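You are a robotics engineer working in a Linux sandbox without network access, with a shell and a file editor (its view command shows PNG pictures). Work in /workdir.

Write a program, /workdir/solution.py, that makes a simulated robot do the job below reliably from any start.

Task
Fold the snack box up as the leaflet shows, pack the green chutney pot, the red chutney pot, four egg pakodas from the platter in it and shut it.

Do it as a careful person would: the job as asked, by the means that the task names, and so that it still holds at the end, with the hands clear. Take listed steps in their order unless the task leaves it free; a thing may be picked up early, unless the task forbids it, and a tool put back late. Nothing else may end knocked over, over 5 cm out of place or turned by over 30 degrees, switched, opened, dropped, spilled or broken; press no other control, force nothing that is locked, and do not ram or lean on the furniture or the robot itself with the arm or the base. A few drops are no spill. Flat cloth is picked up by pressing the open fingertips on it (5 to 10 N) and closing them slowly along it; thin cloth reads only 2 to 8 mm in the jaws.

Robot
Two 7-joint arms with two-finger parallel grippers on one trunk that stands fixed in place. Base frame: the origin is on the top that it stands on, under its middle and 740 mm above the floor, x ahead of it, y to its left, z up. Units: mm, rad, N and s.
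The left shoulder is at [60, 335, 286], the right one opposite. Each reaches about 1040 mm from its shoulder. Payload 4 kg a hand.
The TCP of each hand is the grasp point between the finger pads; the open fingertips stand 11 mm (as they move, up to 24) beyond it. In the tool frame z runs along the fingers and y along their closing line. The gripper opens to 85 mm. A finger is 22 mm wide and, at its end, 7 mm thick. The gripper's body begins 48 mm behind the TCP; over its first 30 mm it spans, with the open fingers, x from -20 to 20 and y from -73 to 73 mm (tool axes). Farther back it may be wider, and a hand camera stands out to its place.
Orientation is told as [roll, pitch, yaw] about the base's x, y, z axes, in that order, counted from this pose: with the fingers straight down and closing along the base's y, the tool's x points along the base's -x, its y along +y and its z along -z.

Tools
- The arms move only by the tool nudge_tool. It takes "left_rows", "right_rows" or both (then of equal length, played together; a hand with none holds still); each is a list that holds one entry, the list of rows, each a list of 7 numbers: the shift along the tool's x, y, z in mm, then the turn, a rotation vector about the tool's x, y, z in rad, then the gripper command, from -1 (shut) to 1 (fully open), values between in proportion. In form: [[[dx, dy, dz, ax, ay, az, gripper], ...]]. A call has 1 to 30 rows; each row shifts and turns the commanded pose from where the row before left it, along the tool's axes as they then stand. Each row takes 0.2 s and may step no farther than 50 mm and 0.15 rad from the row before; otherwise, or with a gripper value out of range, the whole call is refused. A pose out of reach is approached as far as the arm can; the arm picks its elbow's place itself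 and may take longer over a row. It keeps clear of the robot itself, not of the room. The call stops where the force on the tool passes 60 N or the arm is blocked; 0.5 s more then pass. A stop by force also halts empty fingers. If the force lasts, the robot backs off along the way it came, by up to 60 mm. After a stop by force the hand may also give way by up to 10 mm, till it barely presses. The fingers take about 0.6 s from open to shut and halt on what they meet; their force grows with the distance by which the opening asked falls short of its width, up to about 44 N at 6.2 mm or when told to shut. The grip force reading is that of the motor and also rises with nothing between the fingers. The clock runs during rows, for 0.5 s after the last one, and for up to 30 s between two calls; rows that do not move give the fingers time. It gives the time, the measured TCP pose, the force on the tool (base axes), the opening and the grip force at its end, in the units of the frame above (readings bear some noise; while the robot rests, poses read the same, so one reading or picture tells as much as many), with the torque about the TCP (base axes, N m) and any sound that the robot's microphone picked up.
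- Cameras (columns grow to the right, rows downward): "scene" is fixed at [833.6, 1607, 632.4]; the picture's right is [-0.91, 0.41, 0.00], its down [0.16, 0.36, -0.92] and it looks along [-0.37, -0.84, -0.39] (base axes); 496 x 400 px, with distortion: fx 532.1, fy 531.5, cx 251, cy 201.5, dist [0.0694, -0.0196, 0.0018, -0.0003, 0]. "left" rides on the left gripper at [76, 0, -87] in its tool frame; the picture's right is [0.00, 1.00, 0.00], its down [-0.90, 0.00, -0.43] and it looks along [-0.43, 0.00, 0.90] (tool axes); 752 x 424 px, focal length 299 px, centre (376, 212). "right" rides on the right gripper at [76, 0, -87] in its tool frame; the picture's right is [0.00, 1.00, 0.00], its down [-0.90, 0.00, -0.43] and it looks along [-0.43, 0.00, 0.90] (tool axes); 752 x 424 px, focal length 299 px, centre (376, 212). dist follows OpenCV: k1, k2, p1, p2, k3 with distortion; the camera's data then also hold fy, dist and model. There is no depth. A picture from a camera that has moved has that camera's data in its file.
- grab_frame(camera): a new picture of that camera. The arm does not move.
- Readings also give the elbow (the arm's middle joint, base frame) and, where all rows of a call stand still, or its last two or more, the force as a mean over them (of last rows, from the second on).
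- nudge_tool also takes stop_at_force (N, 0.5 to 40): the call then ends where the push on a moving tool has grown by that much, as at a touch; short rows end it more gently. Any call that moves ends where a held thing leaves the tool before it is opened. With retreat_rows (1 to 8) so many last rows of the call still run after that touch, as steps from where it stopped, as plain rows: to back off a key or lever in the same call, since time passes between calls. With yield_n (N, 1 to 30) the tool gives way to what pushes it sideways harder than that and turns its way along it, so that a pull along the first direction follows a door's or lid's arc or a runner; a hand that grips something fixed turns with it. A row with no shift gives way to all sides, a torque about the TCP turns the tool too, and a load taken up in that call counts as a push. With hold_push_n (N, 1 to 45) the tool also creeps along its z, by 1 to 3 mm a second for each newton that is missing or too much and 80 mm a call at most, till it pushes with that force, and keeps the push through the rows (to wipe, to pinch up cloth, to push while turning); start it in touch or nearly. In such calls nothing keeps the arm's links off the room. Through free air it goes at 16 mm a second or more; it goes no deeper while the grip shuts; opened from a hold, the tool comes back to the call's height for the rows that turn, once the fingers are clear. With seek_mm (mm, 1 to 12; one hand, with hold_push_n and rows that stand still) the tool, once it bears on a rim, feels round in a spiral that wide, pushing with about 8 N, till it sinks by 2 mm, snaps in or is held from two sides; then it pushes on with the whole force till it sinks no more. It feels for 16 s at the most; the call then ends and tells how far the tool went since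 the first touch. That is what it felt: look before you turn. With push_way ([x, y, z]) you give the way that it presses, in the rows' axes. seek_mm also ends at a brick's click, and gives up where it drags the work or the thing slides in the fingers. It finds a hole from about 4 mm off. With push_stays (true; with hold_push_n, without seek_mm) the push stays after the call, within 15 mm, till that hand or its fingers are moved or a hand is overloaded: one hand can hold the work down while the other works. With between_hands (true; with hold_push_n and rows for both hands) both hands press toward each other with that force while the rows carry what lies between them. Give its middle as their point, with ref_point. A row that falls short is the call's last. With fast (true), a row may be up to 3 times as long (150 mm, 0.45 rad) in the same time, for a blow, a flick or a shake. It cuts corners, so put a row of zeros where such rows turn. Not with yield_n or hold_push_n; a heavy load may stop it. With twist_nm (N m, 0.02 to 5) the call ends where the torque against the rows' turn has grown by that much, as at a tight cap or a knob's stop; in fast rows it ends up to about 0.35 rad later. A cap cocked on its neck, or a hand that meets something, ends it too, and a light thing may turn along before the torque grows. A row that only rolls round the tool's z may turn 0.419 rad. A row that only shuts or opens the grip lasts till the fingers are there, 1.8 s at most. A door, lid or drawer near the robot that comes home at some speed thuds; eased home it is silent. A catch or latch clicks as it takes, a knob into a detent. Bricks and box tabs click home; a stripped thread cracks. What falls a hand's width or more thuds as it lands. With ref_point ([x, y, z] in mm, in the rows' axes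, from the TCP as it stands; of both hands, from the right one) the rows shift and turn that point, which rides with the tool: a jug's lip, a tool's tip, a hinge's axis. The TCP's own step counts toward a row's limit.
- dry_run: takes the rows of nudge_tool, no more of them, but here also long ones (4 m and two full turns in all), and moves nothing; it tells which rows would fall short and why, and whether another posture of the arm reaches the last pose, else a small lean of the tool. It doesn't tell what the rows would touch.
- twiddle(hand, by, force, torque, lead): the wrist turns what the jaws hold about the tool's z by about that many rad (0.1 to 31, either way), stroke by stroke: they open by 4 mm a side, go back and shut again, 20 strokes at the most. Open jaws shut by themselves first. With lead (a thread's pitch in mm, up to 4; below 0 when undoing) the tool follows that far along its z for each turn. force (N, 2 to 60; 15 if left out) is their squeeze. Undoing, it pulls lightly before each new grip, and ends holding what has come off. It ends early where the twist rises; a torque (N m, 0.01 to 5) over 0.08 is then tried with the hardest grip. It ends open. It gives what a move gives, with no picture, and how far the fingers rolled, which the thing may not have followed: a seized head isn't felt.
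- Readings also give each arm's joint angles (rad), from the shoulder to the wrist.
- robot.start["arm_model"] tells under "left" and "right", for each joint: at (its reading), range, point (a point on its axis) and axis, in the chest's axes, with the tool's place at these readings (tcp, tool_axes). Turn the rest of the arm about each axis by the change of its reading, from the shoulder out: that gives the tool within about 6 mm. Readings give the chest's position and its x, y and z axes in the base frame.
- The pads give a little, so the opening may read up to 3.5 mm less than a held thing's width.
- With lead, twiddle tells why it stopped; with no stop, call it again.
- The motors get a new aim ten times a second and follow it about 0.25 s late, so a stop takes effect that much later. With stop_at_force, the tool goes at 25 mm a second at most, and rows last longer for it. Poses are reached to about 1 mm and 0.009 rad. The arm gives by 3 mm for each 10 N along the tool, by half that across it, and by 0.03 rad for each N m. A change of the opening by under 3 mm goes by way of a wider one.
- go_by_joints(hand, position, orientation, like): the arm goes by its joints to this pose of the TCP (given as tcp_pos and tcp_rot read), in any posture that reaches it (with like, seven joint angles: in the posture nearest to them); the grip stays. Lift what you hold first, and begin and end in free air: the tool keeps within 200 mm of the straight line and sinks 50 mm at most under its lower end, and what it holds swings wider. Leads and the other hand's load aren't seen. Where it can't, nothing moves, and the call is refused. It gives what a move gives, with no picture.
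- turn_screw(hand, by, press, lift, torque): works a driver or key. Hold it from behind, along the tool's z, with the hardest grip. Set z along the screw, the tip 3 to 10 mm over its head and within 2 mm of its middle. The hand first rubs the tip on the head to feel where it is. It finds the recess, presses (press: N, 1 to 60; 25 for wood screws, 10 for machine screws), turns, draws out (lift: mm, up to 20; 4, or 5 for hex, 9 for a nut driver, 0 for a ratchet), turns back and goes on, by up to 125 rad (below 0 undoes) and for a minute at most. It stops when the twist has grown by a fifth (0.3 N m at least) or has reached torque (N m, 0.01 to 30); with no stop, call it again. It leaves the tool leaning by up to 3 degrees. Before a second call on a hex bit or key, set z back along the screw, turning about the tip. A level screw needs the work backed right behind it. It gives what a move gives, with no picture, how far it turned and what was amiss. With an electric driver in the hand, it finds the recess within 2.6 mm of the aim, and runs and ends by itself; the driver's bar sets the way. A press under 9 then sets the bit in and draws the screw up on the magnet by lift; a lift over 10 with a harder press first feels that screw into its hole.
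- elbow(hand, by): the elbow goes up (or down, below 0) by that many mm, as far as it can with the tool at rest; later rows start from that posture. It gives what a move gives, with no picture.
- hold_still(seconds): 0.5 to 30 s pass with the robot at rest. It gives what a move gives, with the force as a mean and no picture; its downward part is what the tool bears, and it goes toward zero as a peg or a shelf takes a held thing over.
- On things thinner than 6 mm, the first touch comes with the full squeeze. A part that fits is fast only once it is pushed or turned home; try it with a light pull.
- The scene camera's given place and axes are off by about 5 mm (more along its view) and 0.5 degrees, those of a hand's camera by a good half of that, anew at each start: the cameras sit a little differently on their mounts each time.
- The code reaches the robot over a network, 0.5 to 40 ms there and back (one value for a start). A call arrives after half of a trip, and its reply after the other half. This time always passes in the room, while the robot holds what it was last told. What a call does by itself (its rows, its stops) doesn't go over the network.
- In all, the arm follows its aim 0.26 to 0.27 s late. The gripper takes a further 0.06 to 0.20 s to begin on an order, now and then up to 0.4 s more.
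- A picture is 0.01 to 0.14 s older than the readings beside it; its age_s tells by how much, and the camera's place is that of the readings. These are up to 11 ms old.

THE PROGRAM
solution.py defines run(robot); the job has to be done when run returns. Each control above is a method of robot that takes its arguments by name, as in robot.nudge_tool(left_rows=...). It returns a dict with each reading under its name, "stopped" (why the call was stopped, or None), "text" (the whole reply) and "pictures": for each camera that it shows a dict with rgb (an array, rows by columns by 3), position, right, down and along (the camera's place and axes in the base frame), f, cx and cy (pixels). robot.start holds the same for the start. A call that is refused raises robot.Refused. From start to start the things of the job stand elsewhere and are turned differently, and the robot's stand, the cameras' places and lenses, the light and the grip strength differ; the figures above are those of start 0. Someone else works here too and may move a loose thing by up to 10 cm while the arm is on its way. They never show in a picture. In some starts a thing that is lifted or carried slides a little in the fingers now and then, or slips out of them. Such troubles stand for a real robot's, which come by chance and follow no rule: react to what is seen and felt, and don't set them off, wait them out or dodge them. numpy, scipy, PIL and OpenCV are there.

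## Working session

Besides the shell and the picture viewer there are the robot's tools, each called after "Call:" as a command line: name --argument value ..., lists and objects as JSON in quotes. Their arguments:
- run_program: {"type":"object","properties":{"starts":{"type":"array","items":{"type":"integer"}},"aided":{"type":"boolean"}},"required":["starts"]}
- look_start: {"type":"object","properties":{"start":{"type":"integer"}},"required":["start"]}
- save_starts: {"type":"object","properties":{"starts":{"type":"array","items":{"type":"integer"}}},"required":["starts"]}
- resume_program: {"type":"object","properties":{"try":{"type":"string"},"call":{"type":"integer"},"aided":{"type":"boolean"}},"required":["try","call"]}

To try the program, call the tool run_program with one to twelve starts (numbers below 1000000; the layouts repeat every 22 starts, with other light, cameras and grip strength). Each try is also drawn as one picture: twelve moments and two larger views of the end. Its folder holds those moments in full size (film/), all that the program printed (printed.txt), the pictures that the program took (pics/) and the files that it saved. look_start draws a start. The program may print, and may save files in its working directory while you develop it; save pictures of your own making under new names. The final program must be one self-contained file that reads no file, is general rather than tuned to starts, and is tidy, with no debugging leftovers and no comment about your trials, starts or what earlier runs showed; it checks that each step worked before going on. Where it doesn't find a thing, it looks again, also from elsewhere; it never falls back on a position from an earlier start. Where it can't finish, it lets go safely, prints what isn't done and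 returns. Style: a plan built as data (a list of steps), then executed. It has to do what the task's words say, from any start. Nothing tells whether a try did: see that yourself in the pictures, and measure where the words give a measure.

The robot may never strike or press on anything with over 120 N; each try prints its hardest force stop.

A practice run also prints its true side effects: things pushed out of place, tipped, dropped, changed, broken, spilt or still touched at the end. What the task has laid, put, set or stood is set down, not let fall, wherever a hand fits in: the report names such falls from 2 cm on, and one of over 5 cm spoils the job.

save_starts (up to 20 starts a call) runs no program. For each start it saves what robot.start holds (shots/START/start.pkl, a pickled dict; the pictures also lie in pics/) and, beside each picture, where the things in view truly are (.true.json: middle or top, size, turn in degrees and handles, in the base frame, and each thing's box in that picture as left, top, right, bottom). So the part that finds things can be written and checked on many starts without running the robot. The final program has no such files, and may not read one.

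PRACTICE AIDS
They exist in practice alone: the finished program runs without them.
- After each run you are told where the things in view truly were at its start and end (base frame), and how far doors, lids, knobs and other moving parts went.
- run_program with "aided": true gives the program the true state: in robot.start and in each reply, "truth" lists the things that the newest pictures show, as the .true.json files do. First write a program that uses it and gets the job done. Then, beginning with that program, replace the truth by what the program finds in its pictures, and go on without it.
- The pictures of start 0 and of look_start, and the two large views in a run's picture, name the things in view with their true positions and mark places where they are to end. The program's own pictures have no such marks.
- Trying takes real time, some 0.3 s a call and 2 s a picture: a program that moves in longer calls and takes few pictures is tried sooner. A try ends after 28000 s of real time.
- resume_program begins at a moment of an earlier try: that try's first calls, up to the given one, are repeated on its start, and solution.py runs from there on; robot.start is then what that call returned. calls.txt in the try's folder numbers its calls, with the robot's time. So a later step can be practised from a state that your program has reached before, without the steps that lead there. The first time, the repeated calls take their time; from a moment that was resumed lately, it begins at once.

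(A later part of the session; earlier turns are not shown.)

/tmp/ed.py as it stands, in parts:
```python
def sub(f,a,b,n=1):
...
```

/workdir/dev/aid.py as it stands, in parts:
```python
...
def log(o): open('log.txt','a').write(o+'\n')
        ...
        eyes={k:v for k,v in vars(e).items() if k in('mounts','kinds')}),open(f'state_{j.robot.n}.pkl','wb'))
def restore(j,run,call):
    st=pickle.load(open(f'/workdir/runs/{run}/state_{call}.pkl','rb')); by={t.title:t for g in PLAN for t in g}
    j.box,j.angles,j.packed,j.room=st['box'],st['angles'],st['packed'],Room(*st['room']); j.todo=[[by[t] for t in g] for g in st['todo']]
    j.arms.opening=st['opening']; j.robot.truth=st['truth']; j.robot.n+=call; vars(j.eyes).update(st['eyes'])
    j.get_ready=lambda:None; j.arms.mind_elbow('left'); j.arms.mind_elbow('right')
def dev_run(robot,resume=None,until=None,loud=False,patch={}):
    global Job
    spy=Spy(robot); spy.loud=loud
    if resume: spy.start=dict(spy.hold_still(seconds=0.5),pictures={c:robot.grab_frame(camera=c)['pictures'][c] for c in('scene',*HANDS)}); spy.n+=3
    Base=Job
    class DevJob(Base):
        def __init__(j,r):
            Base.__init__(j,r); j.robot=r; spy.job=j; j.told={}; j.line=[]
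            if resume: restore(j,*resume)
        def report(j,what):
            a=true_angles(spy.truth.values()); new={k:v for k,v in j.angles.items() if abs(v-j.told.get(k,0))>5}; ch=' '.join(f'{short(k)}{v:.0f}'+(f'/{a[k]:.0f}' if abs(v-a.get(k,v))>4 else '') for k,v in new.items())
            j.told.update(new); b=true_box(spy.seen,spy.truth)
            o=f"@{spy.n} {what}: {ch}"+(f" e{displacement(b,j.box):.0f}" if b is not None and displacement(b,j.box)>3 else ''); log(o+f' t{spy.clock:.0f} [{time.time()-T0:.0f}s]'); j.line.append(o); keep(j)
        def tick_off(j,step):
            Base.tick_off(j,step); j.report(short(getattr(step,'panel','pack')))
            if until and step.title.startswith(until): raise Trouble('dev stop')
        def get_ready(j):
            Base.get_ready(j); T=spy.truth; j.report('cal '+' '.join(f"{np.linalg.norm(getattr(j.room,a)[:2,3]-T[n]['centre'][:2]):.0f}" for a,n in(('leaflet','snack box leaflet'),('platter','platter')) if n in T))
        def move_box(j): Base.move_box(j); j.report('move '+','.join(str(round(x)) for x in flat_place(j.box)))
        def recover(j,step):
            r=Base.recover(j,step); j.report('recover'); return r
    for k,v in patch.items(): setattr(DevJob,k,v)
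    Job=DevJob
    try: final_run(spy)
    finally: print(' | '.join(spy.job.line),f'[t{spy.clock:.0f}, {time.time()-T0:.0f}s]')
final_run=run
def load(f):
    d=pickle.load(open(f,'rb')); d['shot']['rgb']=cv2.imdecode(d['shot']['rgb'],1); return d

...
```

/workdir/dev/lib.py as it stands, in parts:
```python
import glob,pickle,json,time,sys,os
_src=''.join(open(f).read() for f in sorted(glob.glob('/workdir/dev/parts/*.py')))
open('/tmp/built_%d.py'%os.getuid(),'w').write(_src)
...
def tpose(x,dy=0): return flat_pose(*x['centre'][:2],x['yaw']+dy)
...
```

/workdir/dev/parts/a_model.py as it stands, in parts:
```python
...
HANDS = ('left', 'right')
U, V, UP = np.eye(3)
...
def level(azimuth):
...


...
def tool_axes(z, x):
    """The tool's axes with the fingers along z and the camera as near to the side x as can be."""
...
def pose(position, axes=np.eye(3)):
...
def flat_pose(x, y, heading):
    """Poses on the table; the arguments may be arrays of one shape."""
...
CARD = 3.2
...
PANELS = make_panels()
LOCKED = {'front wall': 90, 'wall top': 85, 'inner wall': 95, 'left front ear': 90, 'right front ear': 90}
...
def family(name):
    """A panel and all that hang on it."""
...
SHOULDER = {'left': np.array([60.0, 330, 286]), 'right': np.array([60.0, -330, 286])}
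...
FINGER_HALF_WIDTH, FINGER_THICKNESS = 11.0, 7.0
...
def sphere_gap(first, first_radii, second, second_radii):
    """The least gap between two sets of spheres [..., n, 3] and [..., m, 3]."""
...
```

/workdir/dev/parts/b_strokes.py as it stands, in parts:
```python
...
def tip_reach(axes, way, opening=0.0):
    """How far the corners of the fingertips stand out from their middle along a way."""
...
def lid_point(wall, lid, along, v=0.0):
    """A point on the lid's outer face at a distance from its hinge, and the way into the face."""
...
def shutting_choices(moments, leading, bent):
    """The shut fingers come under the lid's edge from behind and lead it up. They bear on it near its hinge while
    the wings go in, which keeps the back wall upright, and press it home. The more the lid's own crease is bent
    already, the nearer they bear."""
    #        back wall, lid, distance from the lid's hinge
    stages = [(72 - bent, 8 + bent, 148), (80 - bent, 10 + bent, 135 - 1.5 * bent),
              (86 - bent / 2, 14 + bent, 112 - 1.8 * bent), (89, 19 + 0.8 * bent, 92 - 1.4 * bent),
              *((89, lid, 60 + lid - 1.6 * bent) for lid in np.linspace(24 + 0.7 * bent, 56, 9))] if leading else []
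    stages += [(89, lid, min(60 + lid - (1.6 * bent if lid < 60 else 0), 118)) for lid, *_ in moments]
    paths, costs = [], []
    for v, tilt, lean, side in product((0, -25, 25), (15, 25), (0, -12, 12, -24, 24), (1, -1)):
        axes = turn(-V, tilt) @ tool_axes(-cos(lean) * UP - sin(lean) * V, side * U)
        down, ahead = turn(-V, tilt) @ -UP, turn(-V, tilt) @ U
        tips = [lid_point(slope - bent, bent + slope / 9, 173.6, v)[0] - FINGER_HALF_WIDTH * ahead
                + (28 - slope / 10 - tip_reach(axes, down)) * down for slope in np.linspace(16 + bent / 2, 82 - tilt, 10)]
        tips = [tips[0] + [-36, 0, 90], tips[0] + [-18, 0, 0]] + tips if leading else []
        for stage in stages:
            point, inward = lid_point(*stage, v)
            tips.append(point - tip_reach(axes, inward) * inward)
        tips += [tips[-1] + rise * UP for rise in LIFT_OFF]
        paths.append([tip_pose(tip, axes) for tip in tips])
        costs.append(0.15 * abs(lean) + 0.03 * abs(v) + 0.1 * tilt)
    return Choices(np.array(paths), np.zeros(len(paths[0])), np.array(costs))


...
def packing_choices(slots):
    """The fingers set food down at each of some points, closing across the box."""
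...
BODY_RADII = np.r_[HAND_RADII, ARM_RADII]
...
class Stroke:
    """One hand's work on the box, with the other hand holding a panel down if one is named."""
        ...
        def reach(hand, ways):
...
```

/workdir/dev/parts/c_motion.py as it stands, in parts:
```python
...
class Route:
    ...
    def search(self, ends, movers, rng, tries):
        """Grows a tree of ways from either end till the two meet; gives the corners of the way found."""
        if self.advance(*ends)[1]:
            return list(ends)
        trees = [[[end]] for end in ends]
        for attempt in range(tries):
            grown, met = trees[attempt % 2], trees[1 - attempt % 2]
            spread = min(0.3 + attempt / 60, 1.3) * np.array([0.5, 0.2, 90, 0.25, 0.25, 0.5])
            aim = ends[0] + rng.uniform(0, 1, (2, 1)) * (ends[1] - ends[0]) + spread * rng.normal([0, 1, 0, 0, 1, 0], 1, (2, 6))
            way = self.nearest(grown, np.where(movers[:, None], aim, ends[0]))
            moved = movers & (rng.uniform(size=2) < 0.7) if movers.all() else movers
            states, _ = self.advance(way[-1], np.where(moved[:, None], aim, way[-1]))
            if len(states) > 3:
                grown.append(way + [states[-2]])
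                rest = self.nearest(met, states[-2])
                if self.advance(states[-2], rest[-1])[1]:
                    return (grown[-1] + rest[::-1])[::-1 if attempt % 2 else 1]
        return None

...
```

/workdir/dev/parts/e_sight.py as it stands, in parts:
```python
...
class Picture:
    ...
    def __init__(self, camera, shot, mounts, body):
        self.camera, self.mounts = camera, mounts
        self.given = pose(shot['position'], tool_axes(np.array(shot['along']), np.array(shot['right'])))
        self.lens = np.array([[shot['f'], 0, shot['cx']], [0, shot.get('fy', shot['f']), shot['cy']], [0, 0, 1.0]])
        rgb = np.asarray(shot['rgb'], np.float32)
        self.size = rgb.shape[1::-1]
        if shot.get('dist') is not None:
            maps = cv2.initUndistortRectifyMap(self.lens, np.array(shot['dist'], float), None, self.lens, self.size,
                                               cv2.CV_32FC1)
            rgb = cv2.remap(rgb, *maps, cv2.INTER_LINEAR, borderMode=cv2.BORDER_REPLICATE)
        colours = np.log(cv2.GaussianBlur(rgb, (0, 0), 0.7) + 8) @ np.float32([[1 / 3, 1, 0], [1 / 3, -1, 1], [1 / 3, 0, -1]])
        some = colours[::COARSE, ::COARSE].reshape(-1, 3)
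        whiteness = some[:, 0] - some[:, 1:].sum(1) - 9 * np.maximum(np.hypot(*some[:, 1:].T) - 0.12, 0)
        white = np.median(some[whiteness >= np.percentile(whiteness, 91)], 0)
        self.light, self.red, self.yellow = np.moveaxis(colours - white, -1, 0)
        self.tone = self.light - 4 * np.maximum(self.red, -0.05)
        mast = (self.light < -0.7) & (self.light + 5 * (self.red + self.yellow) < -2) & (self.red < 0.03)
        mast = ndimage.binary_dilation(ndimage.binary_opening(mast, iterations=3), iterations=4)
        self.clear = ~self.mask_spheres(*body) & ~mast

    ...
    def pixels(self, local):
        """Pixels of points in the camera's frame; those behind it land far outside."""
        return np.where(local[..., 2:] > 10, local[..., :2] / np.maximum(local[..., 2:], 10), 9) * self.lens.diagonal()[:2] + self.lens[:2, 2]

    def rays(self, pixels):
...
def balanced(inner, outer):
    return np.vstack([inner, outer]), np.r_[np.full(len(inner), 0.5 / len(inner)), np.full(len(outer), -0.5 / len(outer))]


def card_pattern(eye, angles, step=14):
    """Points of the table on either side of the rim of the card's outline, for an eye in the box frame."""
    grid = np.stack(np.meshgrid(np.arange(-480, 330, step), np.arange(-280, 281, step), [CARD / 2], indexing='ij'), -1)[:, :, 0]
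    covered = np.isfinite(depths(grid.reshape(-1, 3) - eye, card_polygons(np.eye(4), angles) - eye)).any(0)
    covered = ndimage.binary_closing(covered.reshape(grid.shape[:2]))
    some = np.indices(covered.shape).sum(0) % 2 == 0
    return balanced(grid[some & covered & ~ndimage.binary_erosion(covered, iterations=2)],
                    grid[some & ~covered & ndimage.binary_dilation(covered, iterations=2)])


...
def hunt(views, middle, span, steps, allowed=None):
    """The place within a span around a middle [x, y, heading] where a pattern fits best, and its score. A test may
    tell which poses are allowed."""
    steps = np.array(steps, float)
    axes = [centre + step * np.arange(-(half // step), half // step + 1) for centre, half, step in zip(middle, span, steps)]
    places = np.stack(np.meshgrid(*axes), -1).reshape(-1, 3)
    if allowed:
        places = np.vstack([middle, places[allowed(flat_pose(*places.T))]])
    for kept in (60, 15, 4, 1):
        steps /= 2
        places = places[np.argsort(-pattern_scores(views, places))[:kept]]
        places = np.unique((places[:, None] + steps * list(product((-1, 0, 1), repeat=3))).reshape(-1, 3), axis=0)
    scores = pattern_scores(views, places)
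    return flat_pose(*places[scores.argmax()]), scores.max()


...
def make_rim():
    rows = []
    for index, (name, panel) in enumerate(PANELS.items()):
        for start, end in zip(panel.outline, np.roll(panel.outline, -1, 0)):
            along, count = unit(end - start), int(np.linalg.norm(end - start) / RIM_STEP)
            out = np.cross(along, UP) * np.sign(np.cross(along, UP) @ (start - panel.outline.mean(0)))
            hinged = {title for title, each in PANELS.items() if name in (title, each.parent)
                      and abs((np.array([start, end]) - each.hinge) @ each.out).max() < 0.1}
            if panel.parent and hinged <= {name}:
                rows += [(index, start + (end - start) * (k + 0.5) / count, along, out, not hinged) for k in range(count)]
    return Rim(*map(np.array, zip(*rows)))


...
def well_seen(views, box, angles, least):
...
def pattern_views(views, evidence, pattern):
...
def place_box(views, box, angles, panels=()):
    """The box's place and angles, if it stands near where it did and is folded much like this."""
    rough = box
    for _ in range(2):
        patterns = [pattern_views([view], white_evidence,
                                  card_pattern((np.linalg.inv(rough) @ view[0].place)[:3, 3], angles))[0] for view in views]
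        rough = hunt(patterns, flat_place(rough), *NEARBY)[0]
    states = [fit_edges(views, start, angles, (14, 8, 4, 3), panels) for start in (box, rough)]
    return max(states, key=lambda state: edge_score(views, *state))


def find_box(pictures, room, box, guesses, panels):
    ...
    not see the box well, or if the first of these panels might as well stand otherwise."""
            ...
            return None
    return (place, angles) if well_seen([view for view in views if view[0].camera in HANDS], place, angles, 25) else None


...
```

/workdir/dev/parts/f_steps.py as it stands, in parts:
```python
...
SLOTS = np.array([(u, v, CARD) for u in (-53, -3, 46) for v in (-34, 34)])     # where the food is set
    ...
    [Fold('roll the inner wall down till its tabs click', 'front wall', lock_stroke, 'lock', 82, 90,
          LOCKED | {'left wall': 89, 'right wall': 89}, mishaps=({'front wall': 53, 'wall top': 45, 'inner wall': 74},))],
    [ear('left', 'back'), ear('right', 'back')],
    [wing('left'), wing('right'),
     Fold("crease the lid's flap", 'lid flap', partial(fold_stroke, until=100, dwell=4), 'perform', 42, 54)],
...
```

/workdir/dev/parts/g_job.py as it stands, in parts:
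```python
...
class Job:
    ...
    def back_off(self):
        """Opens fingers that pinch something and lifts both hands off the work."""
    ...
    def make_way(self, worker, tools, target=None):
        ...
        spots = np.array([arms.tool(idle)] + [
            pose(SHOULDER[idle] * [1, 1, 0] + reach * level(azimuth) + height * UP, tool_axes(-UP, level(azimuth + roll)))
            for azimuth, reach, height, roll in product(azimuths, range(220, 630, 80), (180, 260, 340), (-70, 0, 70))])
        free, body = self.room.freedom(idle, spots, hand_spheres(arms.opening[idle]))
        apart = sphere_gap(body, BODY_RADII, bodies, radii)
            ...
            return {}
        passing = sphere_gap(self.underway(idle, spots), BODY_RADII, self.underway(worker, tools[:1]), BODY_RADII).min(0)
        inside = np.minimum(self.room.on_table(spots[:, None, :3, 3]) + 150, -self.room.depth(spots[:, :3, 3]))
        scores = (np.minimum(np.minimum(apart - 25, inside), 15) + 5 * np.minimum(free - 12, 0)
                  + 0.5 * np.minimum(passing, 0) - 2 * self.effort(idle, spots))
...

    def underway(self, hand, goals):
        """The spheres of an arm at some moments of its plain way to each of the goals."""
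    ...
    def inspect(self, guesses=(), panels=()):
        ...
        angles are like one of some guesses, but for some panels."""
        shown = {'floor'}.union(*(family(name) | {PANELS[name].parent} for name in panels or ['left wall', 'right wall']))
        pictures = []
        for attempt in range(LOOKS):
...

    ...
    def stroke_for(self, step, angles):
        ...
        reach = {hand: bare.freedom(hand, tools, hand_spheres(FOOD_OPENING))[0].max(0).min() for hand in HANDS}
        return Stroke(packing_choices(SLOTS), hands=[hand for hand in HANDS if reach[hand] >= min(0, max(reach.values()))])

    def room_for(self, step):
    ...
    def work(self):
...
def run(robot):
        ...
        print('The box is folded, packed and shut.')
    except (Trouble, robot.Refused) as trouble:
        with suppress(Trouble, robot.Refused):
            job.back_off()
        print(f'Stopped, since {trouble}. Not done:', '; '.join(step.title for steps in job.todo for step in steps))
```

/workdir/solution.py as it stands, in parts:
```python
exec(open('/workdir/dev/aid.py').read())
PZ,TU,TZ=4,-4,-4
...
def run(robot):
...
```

```bash
cd /workdir; cat /tmp/ed.py; cat > /tmp/w.py <<'EOF'
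exec(open('/tmp/ed.py').read())
sub(B,"""        tips = [lid_point(slope - bent, bent + slope / 9, 173.6, v)[0] - FINGER_HALF_WIDTH * ahead
                + (28 - slope / 10 - tip_reach(axes, down)) * down for slope in np.linspace(16 + bent / 2, 82 - tilt, 10)]""",
"""        tips = [lid_point(slope - bent, bent + slope / 9, 173.6, v)[0] - FINGER_HALF_WIDTH * ahead
                + (28 - slope / 10 - tip_reach(axes, down)) * down
                for slope in np.linspace(16 + bent / 2, 82 - tilt, 10)]""")
sub(C,"""            aim = ends[0] + rng.uniform(0, 1, (2, 1)) * (ends[1] - ends[0]) + spread * rng.normal([0, 1, 0, 0, 1, 0], 1, (2, 6))
""","""            aim = ends[0] + rng.uniform(0, 1, (2, 1)) * (ends[1] - ends[0])
            aim += spread * rng.normal([0, 1, 0, 0, 1, 0], 1, (2, 6))
""")
sub(E,"""        colours = np.log(cv2.GaussianBlur(rgb, (0, 0), 0.7) + 8) @ np.float32([[1 / 3, 1, 0], [1 / 3, -1, 1], [1 / 3, 0, -1]])
""","""        logs = np.log(cv2.GaussianBlur(rgb, (0, 0), 0.7) + 8)
        colours = logs @ np.float32([[1 / 3, 1, 0], [1 / 3, -1, 1], [1 / 3, 0, -1]])
""")
sub(E,"""        return np.where(local[..., 2:] > 10, local[..., :2] / np.maximum(local[..., 2:], 10), 9) * self.lens.diagonal()[:2] + self.lens[:2, 2]
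""","""        slopes = np.where(local[..., 2:] > 10, local[..., :2] / np.maximum(local[..., 2:], 10), 9)
        return slopes * self.lens.diagonal()[:2] + self.lens[:2, 2]
""")
sub(E,"""    return np.vstack([inner, outer]), np.r_[np.full(len(inner), 0.5 / len(inner)), np.full(len(outer), -0.5 / len(outer))]
""","""    weights = np.r_[np.full(len(inner), 0.5 / len(inner)), np.full(len(outer), -0.5 / len(outer))]
    return np.vstack([inner, outer]), weights
""")
sub(E,"""    grid = np.stack(np.meshgrid(np.arange(-480, 330, step), np.arange(-280, 281, step), [CARD / 2], indexing='ij'), -1)[:, :, 0]
""","""    axes = np.arange(-480, 330, step), np.arange(-280, 281, step), [CARD / 2]
    grid = np.stack(np.meshgrid(*axes, indexing='ij'), -1)[:, :, 0]
""")
sub(E,"""    axes = [centre + step * np.arange(-(half // step), half // step + 1) for centre, half, step in zip(middle, span, steps)]
""","""    axes = [centre + step * np.arange(-(half // step), half // step + 1)
            for centre, half, step in zip(middle, span, steps)]
""")
sub(E,"""                rows += [(index, start + (end - start) * (k + 0.5) / count, along, out, not hinged) for k in range(count)]
""","""                rows += [(index, start + (end - start) * (k + 0.5) / count, along, out, not hinged)
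                         for k in range(count)]
""")
sub(E,"""        patterns = [pattern_views([view], white_evidence,
                                  card_pattern((np.linalg.inv(rough) @ view[0].place)[:3, 3], angles))[0] for view in views]
""","""        patterns = [pattern_views([view], white_evidence,
                                  card_pattern((np.linalg.inv(rough) @ view[0].place)[:3, 3], angles))[0]
                    for view in views]
""")
sub(E,"""    return (place, angles) if well_seen([view for view in views if view[0].camera in HANDS], place, angles, 25) else None
""","""    near = [view for view in views if view[0].camera in HANDS]
    return (place, angles) if well_seen(near, place, angles, 25) else None
""")
sub(F,"""          LOCKED | {'left wall': 89, 'right wall': 89}, mishaps=({'front wall': 53, 'wall top': 45, 'inner wall': 74},))],
""","""          LOCKED | {'left wall': 89, 'right wall': 89},
          mishaps=({'front wall': 53, 'wall top': 45, 'inner wall': 74},))],
""")
sub(G,"""            pose(SHOULDER[idle] * [1, 1, 0] + reach * level(azimuth) + height * UP, tool_axes(-UP, level(azimuth + roll)))
""","""            pose(SHOULDER[idle] * [1, 1, 0] + reach * level(azimuth) + height * UP,
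                 tool_axes(-UP, level(azimuth + roll)))
""")
sub(G,"""        passing = sphere_gap(self.underway(idle, spots), BODY_RADII, self.underway(worker, tools[:1]), BODY_RADII).min(0)
""","""        passing = sphere_gap(self.underway(idle, spots), BODY_RADII,
                             self.underway(worker, tools[:1]), BODY_RADII).min(0)
""")
sub(G,"""        shown = {'floor'}.union(*(family(name) | {PANELS[name].parent} for name in panels or ['left wall', 'right wall']))
""","""        watched = panels or ['left wall', 'right wall']
        shown = {'floor'}.union(*(family(name) | {PANELS[name].parent} for name in watched))
""")
sub(G,"""        return Stroke(packing_choices(SLOTS), hands=[hand for hand in HANDS if reach[hand] >= min(0, max(reach.values()))])
""","""        hands = [hand for hand in HANDS if reach[hand] >= min(0, max(reach.values()))]
        return Stroke(packing_choices(SLOTS), hands=hands)
""")
EOF
python /tmp/w.py; awk 'length>120 {print FILENAME": "FNR}' dev/parts/*.py; cat dev/parts/c_motion.py; cat /tmp/fake2.txt
```

```text
def sub(f,a,b,n=1):
    s=open(f).read(); assert s.count(a)>=1,(f,a); open(f,'w').write(s.replace(a,b,n))
A='dev/parts/a_model.py'; B='dev/parts/b_strokes.py'; C='dev/parts/c_motion.py'; D='dev/parts/d_slide.py'; E='dev/parts/e_sight.py'; F='dev/parts/f_steps.py'; G='dev/parts/g_job.py'; AID='dev/aid.py'


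# ---------------------------------------------------------------- moving the arms

DOWN_POSE = np.diag([-1.0, 1, -1])
OUT_OF_REACH = 'a pose is out of reach'


class Arms:
    """Sends rows to the robot and keeps track of what each hand was last told."""

    def __init__(self, robot):
        self.robot = robot
        self.reading = dict(robot.start)
        self.aim = {hand: self.tool(hand) for hand in HANDS}
        self.opening = {hand: min(self.reading[f'{hand}_opening'], FULL_OPENING) for hand in HANDS}
        self.pressing, self.heard = {}, []
        for hand in HANDS:
            # An upper arm that starts bent backward stays so: it might meet a shelf on its way through the upright.
            _, lift, roll = self.joints(hand)[:3] * JOINT_SIGNS[hand][:3]
            ELBOW_SWIVEL[hand] = -32.0 * np.sign(roll) if lift < 0 else 0.0

    def tool(self, hand):
        axes = Rotation.from_euler('xyz', self.reading[f'{hand}_tcp_rot']).as_matrix() @ DOWN_POSE
        return pose(self.reading[f'{hand}_tcp_pos'], axes)

    def force(self, hand):
        return np.array(self.reading[f'{hand}_ft_force'])

    def width(self, hand):
        return self.reading[f'{hand}_opening']

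    def squeeze(self, hand):
        return self.reading[f'{hand}_finger_force']

    def body(self):
        """Centres and radii of spheres that cover the robot as it stands, but for its dark mast."""
        feet = STAND[STAND[:, 0] >= 0]
        centres, radii = [feet[:, :3]], [feet[:, 3]]
        for hand in HANDS:
            grip, elbow = carry(self.tool(hand), hand_spheres(self.width(hand))), self.reading[f'{hand}_elbow']
            centres += [grip, np.linspace(SHOULDER[hand], elbow, 9), np.linspace(elbow, grip[-1], 7)]
            radii += [HAND_RADII + 2, np.full(16, 54)]
        return np.vstack(centres), np.concatenate(radii)

    def note(self, reply):
        self.reading.update(reply)
        self.heard += re.findall(r'\w+', reply.get('heard') or '')
        return reply

    def play(self, paths, openings=None, stride=40.0, swing=0.14, carrying=False, **options):
        """Leads the hands through equally many poses each; returns why the robot stopped, if it did. Card that
        comes off the fingers ends the move only if something is being carried."""
        count = len(next(iter(paths.values())))
        openings = {hand: np.broadcast_to((openings or {}).get(hand, self.opening[hand]), count) for hand in paths}
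        moment, hitches = 0, 0
        while moment < count:
            rows, aims, moments = self.make_rows(paths, openings, moment, stride, swing)
            reply = self.note(self.robot.nudge_tool(**{f'{hand}_rows': [rows[hand]] for hand in paths}, **options))
            stopped = reply['stopped']
            for hand in paths:
                self.aim[hand] = self.tool(hand) if stopped else aims[hand]
                self.opening[hand] = (rows[hand][-1][6] + 1) / 2 * FULL_OPENING
            if not stopped and 'out of reach' in reply['text'] and self.falls_short(paths):
                return OUT_OF_REACH
            if not stopped:
                moment = moments[-1]
                for hand in paths:
                    self.mind_elbow(hand)
            elif 'left the tool' in stopped and not carrying and hitches < 6:
                moment, hitches = moments[int(re.search(r'row (\d+)', stopped).group(1)) - 1], hitches + 1
            else:
                return stopped
        return None

    def falls_short(self, hands):
        corners = 100 * np.eye(3)
        return any(abs(carry(self.aim[hand], corners) - carry(self.tool(hand), corners)).max() > 22 for hand in hands)

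    def make_rows(self, paths, openings, moment, stride, swing):
        """One call's rows from a moment of the paths on, the aims they end at and the moment due at each row. A call
        turns a hand only so far, since the elbow swings along with it."""
        rows, aims, moments = {hand: [] for hand in paths}, {hand: self.aim[hand] for hand in paths}, [moment]
        while (moment < len(next(iter(paths.values()))) and len(moments) <= 30
               and all(sum(np.linalg.norm(row[3:6]) for row in done) < 0.9 for done in rows.values())):
            steps = {hand: np.linalg.inv(aims[hand]) @ path[moment] for hand, path in paths.items()}
            turns = {hand: Rotation.from_matrix(step[:3, :3]).as_rotvec() for hand, step in steps.items()}
            parts = 1 + int(max(max(np.linalg.norm(steps[hand][:3, 3]) / stride, np.linalg.norm(turns[hand]) / swing)
                                for hand in paths))
            for hand in paths:
                shift, twist = steps[hand][:3, 3] / parts, turns[hand] / parts
                grip = float(2 * openings[hand][moment] / FULL_OPENING - 1)
                rows[hand].append([*shift.tolist(), *twist.tolist(), grip])
                aims[hand] = aims[hand] @ pose(shift, Rotation.from_rotvec(twist).as_matrix())
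            moment += parts == 1
            moments.append(moment)
        return rows, aims, moments

    def follow(self, paths, openings=None, **options):
        stopped = self.play(paths, openings, **options)
        if stopped == OUT_OF_REACH or 'blocked' in (stopped or ''):
            raise Stuck(f'the arm stopped: {stopped}', {hand: self.tool(hand) for hand in paths})
        if stopped:
            raise Trouble(f'the arm stopped: {stopped}')

    def grip(self, hand, opening):
        self.follow({hand: [self.aim[hand]] * 4}, {hand: opening})

    def grasp(self, hand):
        """Shuts the fingers round a piece of food, no harder than it takes to carry it."""
        for opening in (42.5, 38, 34, 30, 24):
            self.grip(hand, opening)
            if self.squeeze(hand) > 11:
                return
        raise Trouble('the fingers have found no food')

    def holds_food(self, hand):
        return self.width(hand) > max(self.opening[hand] + 0.7, 24) and self.squeeze(hand) > 5

    def set_down(self, hand, put, unsure=16.0):
        """Lowers a piece till it stands, feeling for the last of the way; lets go of it and lifts the hand."""
        self.follow({hand: [shifted(put, unsure * UP)]}, carrying=True)
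        self.play({hand: [shifted(put, rise * UP) for rise in (10, 5, 2, -1, -4)]}, stop_at_force=2.5, carrying=True)
        self.settle()
        self.follow({hand: [shifted(self.aim[hand], rise * UP) for rise in (0, 0, 0, 0, 20, 72)]},
                    {hand: self.width(hand) + 10})

    def press(self, hand, force):
        """Presses straight down and keeps the push up till the hand is moved."""
        axes = self.tool(hand)[:3, :3]
        row = [0.0] * 6 + [2 * self.opening[hand] / FULL_OPENING - 1]
        for _ in range(5):
            reply = self.note(self.robot.nudge_tool(
                **{f'{hand}_rows': [[row] * 6]}, hold_push_n=float(force), push_stays=True,
                push_way=(axes.T @ unit(give(axes, -UP))).tolist()))
            if not reply['stopped'] and self.force(hand)[2] > 0.8 * force:
                return

    def bear_on(self, hand, way, force):
        """Leads a hand on along a way till it pushes with a force, as the arm's give differs with its posture; gives
        the shift that this took."""
        start, further = self.aim[hand], 0.0
        for _ in range(4):
            missing = force + self.force(hand) @ way
            if missing < 1.2 or further > 17:
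                break
            further += min(0.85 * missing, 7)
            self.follow({hand: [shifted(start, further * way)]})
        return further * way

    def wait(self, seconds):
        self.note(self.robot.hold_still(seconds=float(seconds)))

    def settle(self):
        """Takes the poses that free hands have reached as their aims."""
        for hand in HANDS:
            if hand not in self.pressing:
                self.aim[hand] = self.tool(hand)

    def joints(self, hand):
        return np.array(self.reading[f'{hand}_joint angles'])

    def elbow_drift(self, hand):
        """The way from the elbow to where the planning assumes it."""
        return arm_spheres(hand, posture_for(hand, self.tool(hand))[0])[2] - self.reading[f'{hand}_elbow']

    def mind_elbow(self, hand):
        """Takes an elbow that has wandered back to where the planning assumes it."""
        drift = self.elbow_drift(hand)
        rise = drift[2] if ELBOW_SWIVEL[hand] else drift[2] + 20
        if np.linalg.norm(drift) > 55 and abs(rise) > 8:
            with suppress(self.robot.Refused):
                self.note(self.robot.elbow(hand=hand, by=float(np.clip(rise, -300, 300))))

    def astray(self, hand, limit=170):
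        flipped = (self.joints(hand)[1] < 0) != bool(ELBOW_SWIVEL[hand])
        return flipped or np.linalg.norm(self.elbow_drift(hand)) > limit

    def take_posture(self, hand, tool):
        """Goes to a pose by the joints, into the posture that the planning assumes."""
        now = self.joints(hand)
        posture = posture_for(hand, tool)[0]
        elbow = arm_spheres(hand, posture)[2] - SHOULDER[hand]
        swing, lift = np.arctan2(elbow[1], elbow[0]), np.arccos(elbow[2] / UPPER_ARM)
        like = np.r_[swing, lift, 0, sum(elbow_angles(posture[2])), posture[3:]] * JOINT_SIGNS[hand]
        if ELBOW_SWIVEL[hand]:
            like[:3] = like[0] + np.copysign(np.pi, now[0]), -lift, np.copysign(2.4, now[2])
        angles = Rotation.from_matrix(tool[:3, :3] @ DOWN_POSE).as_euler('xyz')
        self.note(self.robot.go_by_joints(hand=hand, position=tool[:3, 3].tolist(), orientation=angles.tolist(),
                                          like=like.tolist()))
        self.settle()


SLOWNESS = np.array([2, 2, 0.004, 1, 1, 0.8])     # s for each unit of a posture's parts


def travel_time(hand, start, tools):
    """A rough time in s from one pose to others. An arm has to draw in to swing past the mast."""
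    first, others = posture_for(hand, start)[0], posture_for(hand, tools)[0]
    behind = [-np.sign(SHOULDER[hand][1]) * posture[..., 0] > MAST_SWING for posture in (first, others)]
    return (abs(others - first) * SLOWNESS).max(-1) + 8 * (behind[0] != behind[1])


class NoWay(Stuck):
    """No free way to the goals has been found."""


class Route:
    """Finds paths that keep the hands clear of everything. A state holds the postures of both arms."""

    def __init__(self, room, box, angles, openings, free_hands, carrying):
        self.room, self.to_box, self.angles = room, np.linalg.inv(box), angles
        self.spheres = {hand: hand_spheres(openings[hand]) for hand in HANDS}
        self.free_hands, self.carrying, self.needed = free_hands, carrying, 0

    def gaps(self, states):
        bodies, found = [], []
        for hand, postures in zip(HANDS, np.swapaxes(states, 0, 1)):
            tools = tool_for(hand, postures)
            free, body = self.room.freedom(hand, tools, self.spheres[hand], passing=True)
            bodies.append(body)
            if hand in self.free_hands:
                found += [free, card_gap(carry(self.to_box, body), BODY_RADII, self.angles) - 4,
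                          (body[..., 2] - BODY_RADII).min(-1) - 20]
                if hand == self.carrying:
                    found.append(card_gap(carry(self.to_box @ tools, 13 * UP[None]), 22, self.angles))
        return np.array([*found, sphere_gap(bodies[0], BODY_RADII, bodies[1], BODY_RADII) - 8]).T

    @staticmethod
    def line(start, end, fineness=1):
        """The states after start, a row's time apart."""
        shift = max(np.linalg.norm(np.diff(tool_for(hand, np.array([start[n], end[n]]))[:, :3, 3], axis=0))
                    for n, hand in enumerate(HANDS))
        count = int(max((abs(end - start) * SLOWNESS).max() / 0.2, shift / 55)) + 1
        return np.linspace(start, end, fineness * count + 1)[1:]

    def advance(self, start, end):
        """The states on the line that can be reached, and whether these are all."""
        states = self.line(start, end, 3)
        clear = np.logical_and.accumulate((self.gaps(states) >= self.needed).all(-1))
        return states[clear], clear[-1]

    def search(self, ends, movers, rng, tries):
        """Grows a tree of ways from either end till the two meet; gives the corners of the way found."""
        if self.advance(*ends)[1]:
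            return list(ends)
        trees = [[[end]] for end in ends]
        for attempt in range(tries):
            grown, met = trees[attempt % 2], trees[1 - attempt % 2]
            spread = min(0.3 + attempt / 60, 1.3) * np.array([0.5, 0.2, 90, 0.25, 0.25, 0.5])
            aim = ends[0] + rng.uniform(0, 1, (2, 1)) * (ends[1] - ends[0])
            aim += spread * rng.normal([0, 1, 0, 0, 1, 0], 1, (2, 6))
            way = self.nearest(grown, np.where(movers[:, None], aim, ends[0]))
            moved = movers & (rng.uniform(size=2) < 0.7) if movers.all() else movers
            states, _ = self.advance(way[-1], np.where(moved[:, None], aim, way[-1]))
            if len(states) > 3:
                grown.append(way + [states[-2]])
                rest = self.nearest(met, states[-2])
                if self.advance(states[-2], rest[-1])[1]:
                    return (grown[-1] + rest[::-1])[::-1 if attempt % 2 else 1]
        return None

    @staticmethod
    def nearest(ways, state):
        return ways[int((((np.array([way[-1] for way in ways]) - state) * SLOWNESS) ** 2).sum((1, 2)).argmin())]

    def by_turns(self, ends, rng):
        """A way on which one arm swings aside and waits there while the other one goes to its goal."""
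        for swing, (hand, first) in product((0, 50, -35, 115), zip(HANDS, np.eye(2, dtype=bool))):
            stops, way = ends[[0, 0, 1, 1]], level(swing * np.sign(SHOULDER[hand][1]))
            stops[1:3, first] = posture_for(hand, pose(SHOULDER[hand] + 360 * way - 80 * UP, tool_axes(-UP, way)))[0]
            if (self.gaps(stops) >= self.needed).all():
                corners = [stops[0]]
                for leg, movers in enumerate((first, ~first, first)):
                    found = corners and self.search(stops[leg:leg + 2], movers, rng, 150)
                    corners = found and corners + found[1:]
                if corners:
                    return corners
        return None

    def shorten(self, corners, rng):
        for _ in range(25):
            first, last = sorted(rng.uniform(0, len(corners) - 1, 2))
            cut = [corners[int(at)] + at % 1 * (corners[int(at) + 1] - corners[int(at)]) for at in (first, last)]
            if int(first) < int(last) and self.advance(*cut)[1]:
                corners = corners[:int(first) + 1] + cut + corners[int(last) + 1:]
        way, at = corners[:1], 0
        while at < len(corners) - 1:
            at = next((to for to in range(len(corners) - 1, at + 1, -1) if self.advance(corners[at], corners[to])[1]),
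                      at + 1)
            way.append(corners[at])
        return way

    def plan(self, starts, goals, rng):
        """The paths to the goals. A free hand that has no goal moves only if it must let the other one pass."""
        ends = np.array([[posture_for(hand, tools[hand])[0] for hand in HANDS] for tools in (starts, starts | goals)])
        self.needed = np.minimum(self.gaps(ends).min(0) - 3, 0)
        told, free = (np.isin(HANDS, list(hands)) for hands in (goals, self.free_hands))
        corners = (self.search(ends, told, rng, 120) or self.search(ends, free, rng, 250)
                   or (self.by_turns(ends, rng) if free.all() else None) or self.search(ends, free, rng, 600))
        if corners is None:
            raise NoWay('there is no free way for the hands', goals)
        if len(corners) > 2:
            corners = self.shorten(corners, rng)
        states = np.vstack([self.line(start, end) for start, end in zip(corners, corners[1:])])
        return {hand: tool_for(hand, states[:, n]) for n, hand in enumerate(HANDS)
                if hand in goals or np.ptp(states[:, n], axis=0).max() > 1e-6}
crease the lid's flap: there is no free way for the hands
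get set: there is no free way for the hands
get set: there is no free way for the hands
get set: there is no free way for the hands
get set: there is no free way for the hands
get set: there is no free way for the hands
get set: there is no free way for the hands
9 ok sim 887s calls 466 pics 174 cpu 266s [L117,-162,59] lw [L117,-182,47] rw [L137,-182,59] lfe [L157,-202,65] rfe iw fw fw [L197,-62,65] rbe [R197,-42,77] lbe [L-83,-182,107] [L-103,-222,161] [R-103,-222,-163] lf rw lw [R-43,-202,-163] bw [R-103,-262,-151] [R117,-642,-145] [R257,-522,107] p p p p p p l
```

```bash
cd /workdir; cat > /tmp/w.py <<'EOF'
exec(open('/tmp/ed.py').read())
sub(G,"""    except (Trouble, robot.Refused) as trouble:
        with suppress(Trouble, robot.Refused):
            job.back_off()""","""    except Exception as trouble:
        with suppress(Trouble, robot.Refused):
            job.back_off()""")
sub(AID,"""        def recover(j,step):""","""        def work(j):
            try: Base.work(j)
            except Trouble: raise
            except Exception: print(traceback.format_exc()); raise
        def recover(j,step):""")
EOF
python /tmp/w.py; cat > dev/build.py <<'EOF'
import glob,sys
src=''.join(open(f).read() for f in sorted(glob.glob('/workdir/dev/parts/*.py')))
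if sys.argv[1:]==['spy']:
    aid=open('/workdir/dev/aid.py').read().split('\n',1)[1]
    aid=aid[:aid.index('def restore')]+aid[aid.index('def dev_run'):aid.index('def load(f)')]
    src+="\nimport pickle,time\ndef tpose(x,dy=0): return flat_pose(*x['centre'][:2],x['yaw']+dy)\n"+aid+"def run(robot): dev_run(robot)\n"
open('/workdir/solution.py','w').write(src)
EOF
python dev/build.py spy; python -c "exec(open('solution.py').read())"; sed -n 1,20p solution.py; cat /tmp/fake2.txt | cut -c1-300 | tail -3; pkill -f fake.py; rm -rf dev/old/parts_081; cp -r dev/parts dev/old/parts_081
```

```text
"""Folds the snack box, packs two chutney pots and four pakodas in it and shuts it.

Lengths are in mm and angles in degrees unless a name says otherwise. The box frame has its origin under the
middle of the box's floor, u toward the front wall, v toward the right wall and z up.
"""
import re
from contextlib import suppress
from dataclasses import dataclass, field, replace
from functools import lru_cache, partial
from itertools import groupby, product

import cv2
import numpy as np
from scipy import ndimage, optimize, sparse
from scipy.sparse import csgraph
from scipy.spatial import ConvexHull
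from scipy.spatial.transform import Rotation

HANDS = ('left', 'right')
U, V, UP = np.eye(3)
get set: there is no free way for the hands
get set: there is no free way for the hands
9 ok sim 887s calls 466 pics 174 cpu 266s [L117,-162,59] lw [L117,-182,47] rw [L137,-182,59] lfe [L157,-202,65] rfe iw fw fw [L197,-62,65] rbe [R197,-42,77] lbe [L-83,-182,107] [L-103,-222,161] [R-103,-222,-163] lf rw lw [R-43,-202,-163] bw [R-103,-262,-151] [R117,-642,-145] [R257,-522,107] p p p p 
```

Call:
run_program --starts '[23,48,31,42,38,41,28,43,49,52,35,36]' --aided true

```text
start 23: the program ran to its end; ended at 1168 s after 746 calls; force stops 0; side effects: none; picture: runs/081_start23/film.png
truly, at the start (base frame, mm): snack box middle [163.0, 113.0, 2.0], turned -6.0 degrees; green chutney pot middle [50.0, -228.0, 26.0], turned 91.0 degrees; snack box inside top [163.0, 114.0, 3.0], turned -6.0 degrees; red chutney pot middle [49.0, -150.0, 26.0], turned 91.0 degrees; egg pakoda middle [133.0, -149.0, 25.0], turned 121.0 degrees; egg pakoda middle [134.0, -227.0, 25.0], turned 51.0 degrees; egg pakoda middle [209.0, -148.0, 25.0], turned -19.0 degrees; egg pakoda middle [210.0, -226.0, 25.0], turned -89.0 degrees; snack box right front ear middle [263.0, -16.0, 2.0], turned to -0.0 degrees (shut 90.0, open 0.0); snack box right side middle [276.0, 101.0, 2.0], turned to 0.0 degrees (shut 90.0, open 0.0); snack box inner wall middle [145.0, -64.0, 2.0], turned to -0.0 degrees (shut 90.0, open 0.0); snack box wall top middle [148.0, -35.0, 2.0], turned to -0.0 degrees (shut 90.0, open 0.0); snack box front wall middle [151.0, -5.0, 2.0], turned to -0.0 degrees (shut 90.0, open 0.0); platter middle [128.0, -188.0, 6.0], turned 91.0 degrees
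truly, at the end (base frame, mm): snack box middle [203.0, 90.0, 2.0], turned -122.0 degrees; green chutney pot middle [36.0, -255.0, 26.0], turned 88.0 degrees; snack box inside top [204.0, 89.0, 3.0], turned -122.0 degrees; red chutney pot middle [40.0, -177.0, 26.0], turned 87.0 degrees; egg pakoda middle [124.0, -181.0, 25.0], turned 118.0 degrees; egg pakoda middle [120.0, -259.0, 25.0], turned 48.0 degrees; egg pakoda middle [199.0, -184.0, 25.0], turned -22.0 degrees; egg pakoda middle [196.0, -262.0, 25.0], turned -92.0 degrees; platter middle [116.0, -220.0, 6.0], turned 88.0 degrees; snack box lid flap middle [441.0, -61.0, 149.0], turned to 52.8 degrees (shut 90.0, open 0.0); snack box right lid wing middle [327.0, -86.0, 98.0], turned to 88.9 degrees (shut 90.0, open 0.0); snack box lid middle [378.0, -21.0, 79.0], turned to -1.1 degrees (shut 90.0, open 0.0); snack box left lid wing middle [415.0, 53.0, 98.0], turned to 90.0 degrees (shut 90.0, open 0.0); snack box right side middle [155.0, 15.0, 28.0], turned to 84.5 degrees (shut 90.0, open 0.0); snack box right back ear middle [248.0, -9.0, 31.0], turned to 84.3 degrees (shut 90.0, open 0.0); snack box back wall middle [299.0, 29.0, 17.0], turned to 34.5 degrees (shut 90.0, open 0.0)
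truly, parts that move: snack box right front ear turns from 90 (shut) to 0 (open) degrees: -0 at the start, -76.2 to 142.4 on the way, 83.2 at the end; snack box right side turns from 90 (shut) to 0 (open) degrees: 0 at the start, 0 to 160.4 on the way, 84.5 at the end; snack box inner wall turns from 90 (shut) to 0 (open) degrees: -0 at the start, -0.2 to 147.9 on the way, 73.8 at the end; snack box wall top turns from 90 (shut) to 0 (open) degrees: -0 at the start, -3.4 to 9.2 on the way, 0.6 at the end; snack box front wall turns from 90 (shut) to 0 (open) degrees: -0 at the start, -9.9 to 94.4 on the way, 13.7 at the end; snack box right back ear turns from 90 (shut) to 0 (open) degrees: 0 at the start, -76.2 to 142 on the way, 84.3 at the end; snack box back wall turns from 90 (shut) to 0 (open) degrees: -0 at the start, -2.7 to 90.5 on the way, 34.5 at the end; snack box left side turns from 90 (shut) to 0 (open) degrees: 0 at the start, 0 to 160.2 on the way, 86.2 at the end
raise the right wall: the hands have no room there
roll the inner wall down till its tabs click: the box is not to be seen
pack the green chutney pot: the fingers have met something beside the food
pack the green chutney pot: the fingers have met something beside the food
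pack the green chutney pot: the fingers have met something beside the food
pack the green chutney pot: the arm stopped: a pose is out of reach
pack the green chutney pot: the fingers have met something beside the food
pack the green chutney pot: the fingers have met something beside the food
pack the green chutney pot: the fingers have met something beside the food
pack the green chutney pot: the fingers have met something beside the food
pack the green chutney pot: the fingers have met something beside the food
Stopped, since too many attempts have failed. Not done: pack the green chutney pot; pack the red chutney pot; pack egg pakoda 1 of 4; pack egg pakoda 2 of 4; pack egg pakoda 3 of 4; pack egg pakoda 4 of 4; shut the lid with its flaps inside
@37 cal 58:  | @50 move 167,131,-123:  | @78 lw: lfe-43 lbe-41 lw94 | @89 move 198,146,-153: lw89 | @94 recover:  | @105 move 217,106,141:  | @134 rw: rw93 rfe-41 rbe-35/0 | @149 move 222,203,-95: lbe-33/-42 | @169 lfe: lfe82 rfe-47/-34 | @194 rfe: rfe80 | @211 iw: iw74 | @231 fw: lw82 rw82 fw54 | @310 recover: lfe90/84 lw91 rfe90/84 iw95/74 fw90/8 wt85/0 | @310 fw:  | @324 move 235,10,-92: rw89 | @346 rbe: rbe80 | @367 lbe: lbe83 | @386 move 236,308,77:  | @410 lwg: lwg89 | @432 rwg: rwg89/1 | @463 lf: lf53/0 | @477 move 204,89,148:  | @496 bw: lw85 bw35 | @530 recover: rw84 rbe85 | @558 recover:  | @595 recover: lf59/53 | @630 recover:  e3 | @658 recover:  | @688 recover:  | @729 recover:  e3 [t1168, 2281s]

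start 48: the program ran to its end; ended at 953 s after 626 calls; force stops 1, the hardest at 60 N; side effects: none; picture: runs/081_start48/film.png
truly, at the start (base frame, mm): snack box middle [162.0, -58.0, 2.0], turned 170.0 degrees; green chutney pot middle [326.0, 332.0, 26.0], turned -70.0 degrees; snack box inside top [161.0, -60.0, 3.0], turned 170.0 degrees; red chutney pot middle [353.0, 259.0, 26.0], turned -70.0 degrees; egg pakoda middle [274.0, 230.0, 25.0], turned -40.0 degrees; egg pakoda middle [176.0, 278.0, 25.0], turned 110.0 degrees; egg pakoda middle [202.0, 204.0, 25.0], turned 180.0 degrees; egg pakoda middle [247.0, 304.0, 25.0], turned -110.0 degrees; snack box left front ear middle [293.0, 38.0, 2.0], turned to -0.0 degrees (shut 90.0, open 0.0); snack box leaflet middle [448.0, -194.0, 133.0], turned -100.0 degrees; snack box left side middle [273.0, -77.0, 2.0], turned to 0.0 degrees (shut 90.0, open 0.0); snack box front wall middle [182.0, 59.0, 2.0], turned to -0.0 degrees (shut 90.0, open 0.0); snack box wall top middle [187.0, 88.0, 2.0], turned to -0.0 degrees (shut 90.0, open 0.0); snack box inner wall middle [192.0, 117.0, 2.0], turned to -0.0 degrees (shut 90.0, open 0.0); snack box left back ear middle [253.0, -193.0, 2.0], turned to 0.0 degrees (shut 90.0, open 0.0); platter middle [266.0, 269.0, 6.0], turned -70.0 degrees
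truly, at the end (base frame, mm): snack box middle [184.0, 38.0, 2.0], turned 180.0 degrees; green chutney pot middle [217.0, -15.0, 17.0], turned -24.0 degrees; snack box inside top [184.0, 37.0, 3.0], turned 180.0 degrees; red chutney pot middle [150.0, -15.0, 17.0], turned -24.0 degrees; egg pakoda middle [221.0, 33.0, 16.0], turned 11.0 degrees; egg pakoda middle [150.0, 33.0, 16.0], turned -70.0 degrees; egg pakoda middle [221.0, 82.0, 16.0], turned -158.0 degrees; egg pakoda middle [152.0, 81.0, 16.0], turned 169.0 degrees; snack box lid middle [184.0, 33.0, 53.0], turned to 91.3 degrees (shut 90.0, open 0.0); snack box right lid wing middle [102.0, 37.0, 32.0], turned to 89.2 degrees (shut 90.0, open 0.0); snack box right side middle [98.0, 39.0, 28.0], turned to 89.4 degrees (shut 90.0, open 0.0); snack box wall top middle [185.0, 127.0, 55.0], turned to 85.0 degrees (shut 90.0, open 0.0); snack box back wall middle [184.0, -53.0, 28.0], turned to 89.9 degrees (shut 90.0, open 0.0); snack box lid flap middle [185.0, 120.0, 29.0], turned to 88.9 degrees (shut 90.0, open 0.0); snack box inner wall middle [185.0, 123.0, 29.0], turned to 94.2 degrees (shut 90.0, open 0.0); snack box front wall middle [185.0, 130.0, 28.0], turned to 89.5 degrees (shut 90.0, open 0.0)
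truly, parts that move: snack box left front ear turns from 90 (shut) to 0 (open) degrees: -0 at the start, -71.3 to 142.1 on the way, 89.6 at the end; snack box left side turns from 90 (shut) to 0 (open) degrees: 0 at the start, 0 to 158.7 on the way, 89.4 at the end; snack box front wall turns from 90 (shut) to 0 (open) degrees: -0 at the start, -0 to 90.8 on the way, 89.5 at the end; snack box wall top turns from 90 (shut) to 0 (open) degrees: -0 at the start, -0.1 to 93.3 on the way, 85 at the end; snack box inner wall turns from 90 (shut) to 0 (open) degrees: -0 at the start, -0.1 to 145.4 on the way, 94.2 at the end; snack box left back ear turns from 90 (shut) to 0 (open) degrees: 0 at the start, -71.3 to 142.1 on the way, 89.7 at the end; snack box right side turns from 90 (shut) to 0 (open) degrees: 0 at the start, 0 to 160.6 on the way, 89.4 at the end; snack box back wall turns from 90 (shut) to 0 (open) degrees: -0 at the start, -0.6 to 89.9 on the way, 89.9 at the end
get set: the arm stopped: stopped in row 5 (left hand): the held thing left the tool; the commanded pose is now the measured one
#194 t334 nudg1 | L -9,3,6 F-0,0,4 w50 g0 de3 | R 202,-3,2 F1,-1,1 w0 g21 de43 stopped in row 1 (left hand): the force on the tool passed its limit at 60 N (the readings are from after the 
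crease the inner wall: the arm stopped: stopped in row 1 (left hand): the force on the tool passed its limit at 60 N (the readings are from after the stop); the commanded pose is now the measured one
pack the green chutney pot: the food is not where it was
pack egg pakoda 4 of 4: the arm stopped: a pose is out of reach
pack egg pakoda 4 of 4: the arm stopped: a pose is out of reach
The box is folded, packed and shut.
@39 cal 2 3:  | @54 recover:  | @69 move 165,-169,67:  | @96 rw: rfe-44 rbe-43 rw95 | @125 lw: lw93 lfe-40 lbe-38 | @138 move 222,-89,79:  | @159 lfe: lfe82 | @181 rfe: rfe81 rw89 | @201 recover: iw5/-0 | @218 iw: iw75 | @235 fw: lw85 fw52 | @254 fw: rfe90 lfe90 iw95/88 fw90 wt85/92 | @268 move 191,33,89:  | @300 lbe: lbe81 | @327 rbe: rbe82 | @346 lf: lf55 | @370 rwg: rwg88 | @396 lwg: lwg85 | @415 bw: bw32/-0 | @432 recover:  | @453 p:  e4 | @471 p:  | @490 p:  | @510 p:  e5 | @529 p:  e4 | @565 recover:  | @587 p:  e5 | @626 l: rbe90 lw92 lbe91/84 lf90 l94 bw90 [t952, 1917s]

start 31: the program ran to its end; ended at 1242 s after 706 calls; force stops 1, the hardest at 60 N; side effects: none; picture: runs/081_start31/film.png
truly, at the start (base frame, mm): snack box middle [77.0, -162.0, 2.0], turned -175.0 degrees; green chutney pot middle [194.0, 191.0, 26.0], turned -99.0 degrees; red chutney pot middle [182.0, 113.0, 26.0], turned -99.0 degrees; egg pakoda middle [24.0, 137.0, 25.0], turned 151.0 degrees; egg pakoda middle [99.0, 126.0, 25.0], turned -69.0 degrees; egg pakoda middle [36.0, 214.0, 25.0], turned 81.0 degrees; egg pakoda middle [111.0, 203.0, 25.0], turned -139.0 degrees; snack box leaflet middle [404.0, -194.0, 133.0], turned -103.0 degrees; snack box left front ear middle [179.0, -35.0, 2.0], turned to -0.0 degrees (shut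 90.0, open 0.0); platter middle [111.0, 164.0, 6.0], turned -99.0 degrees; snack box left side middle [189.0, -153.0, 2.0], turned to 0.0 degrees (shut 90.0, open 0.0)
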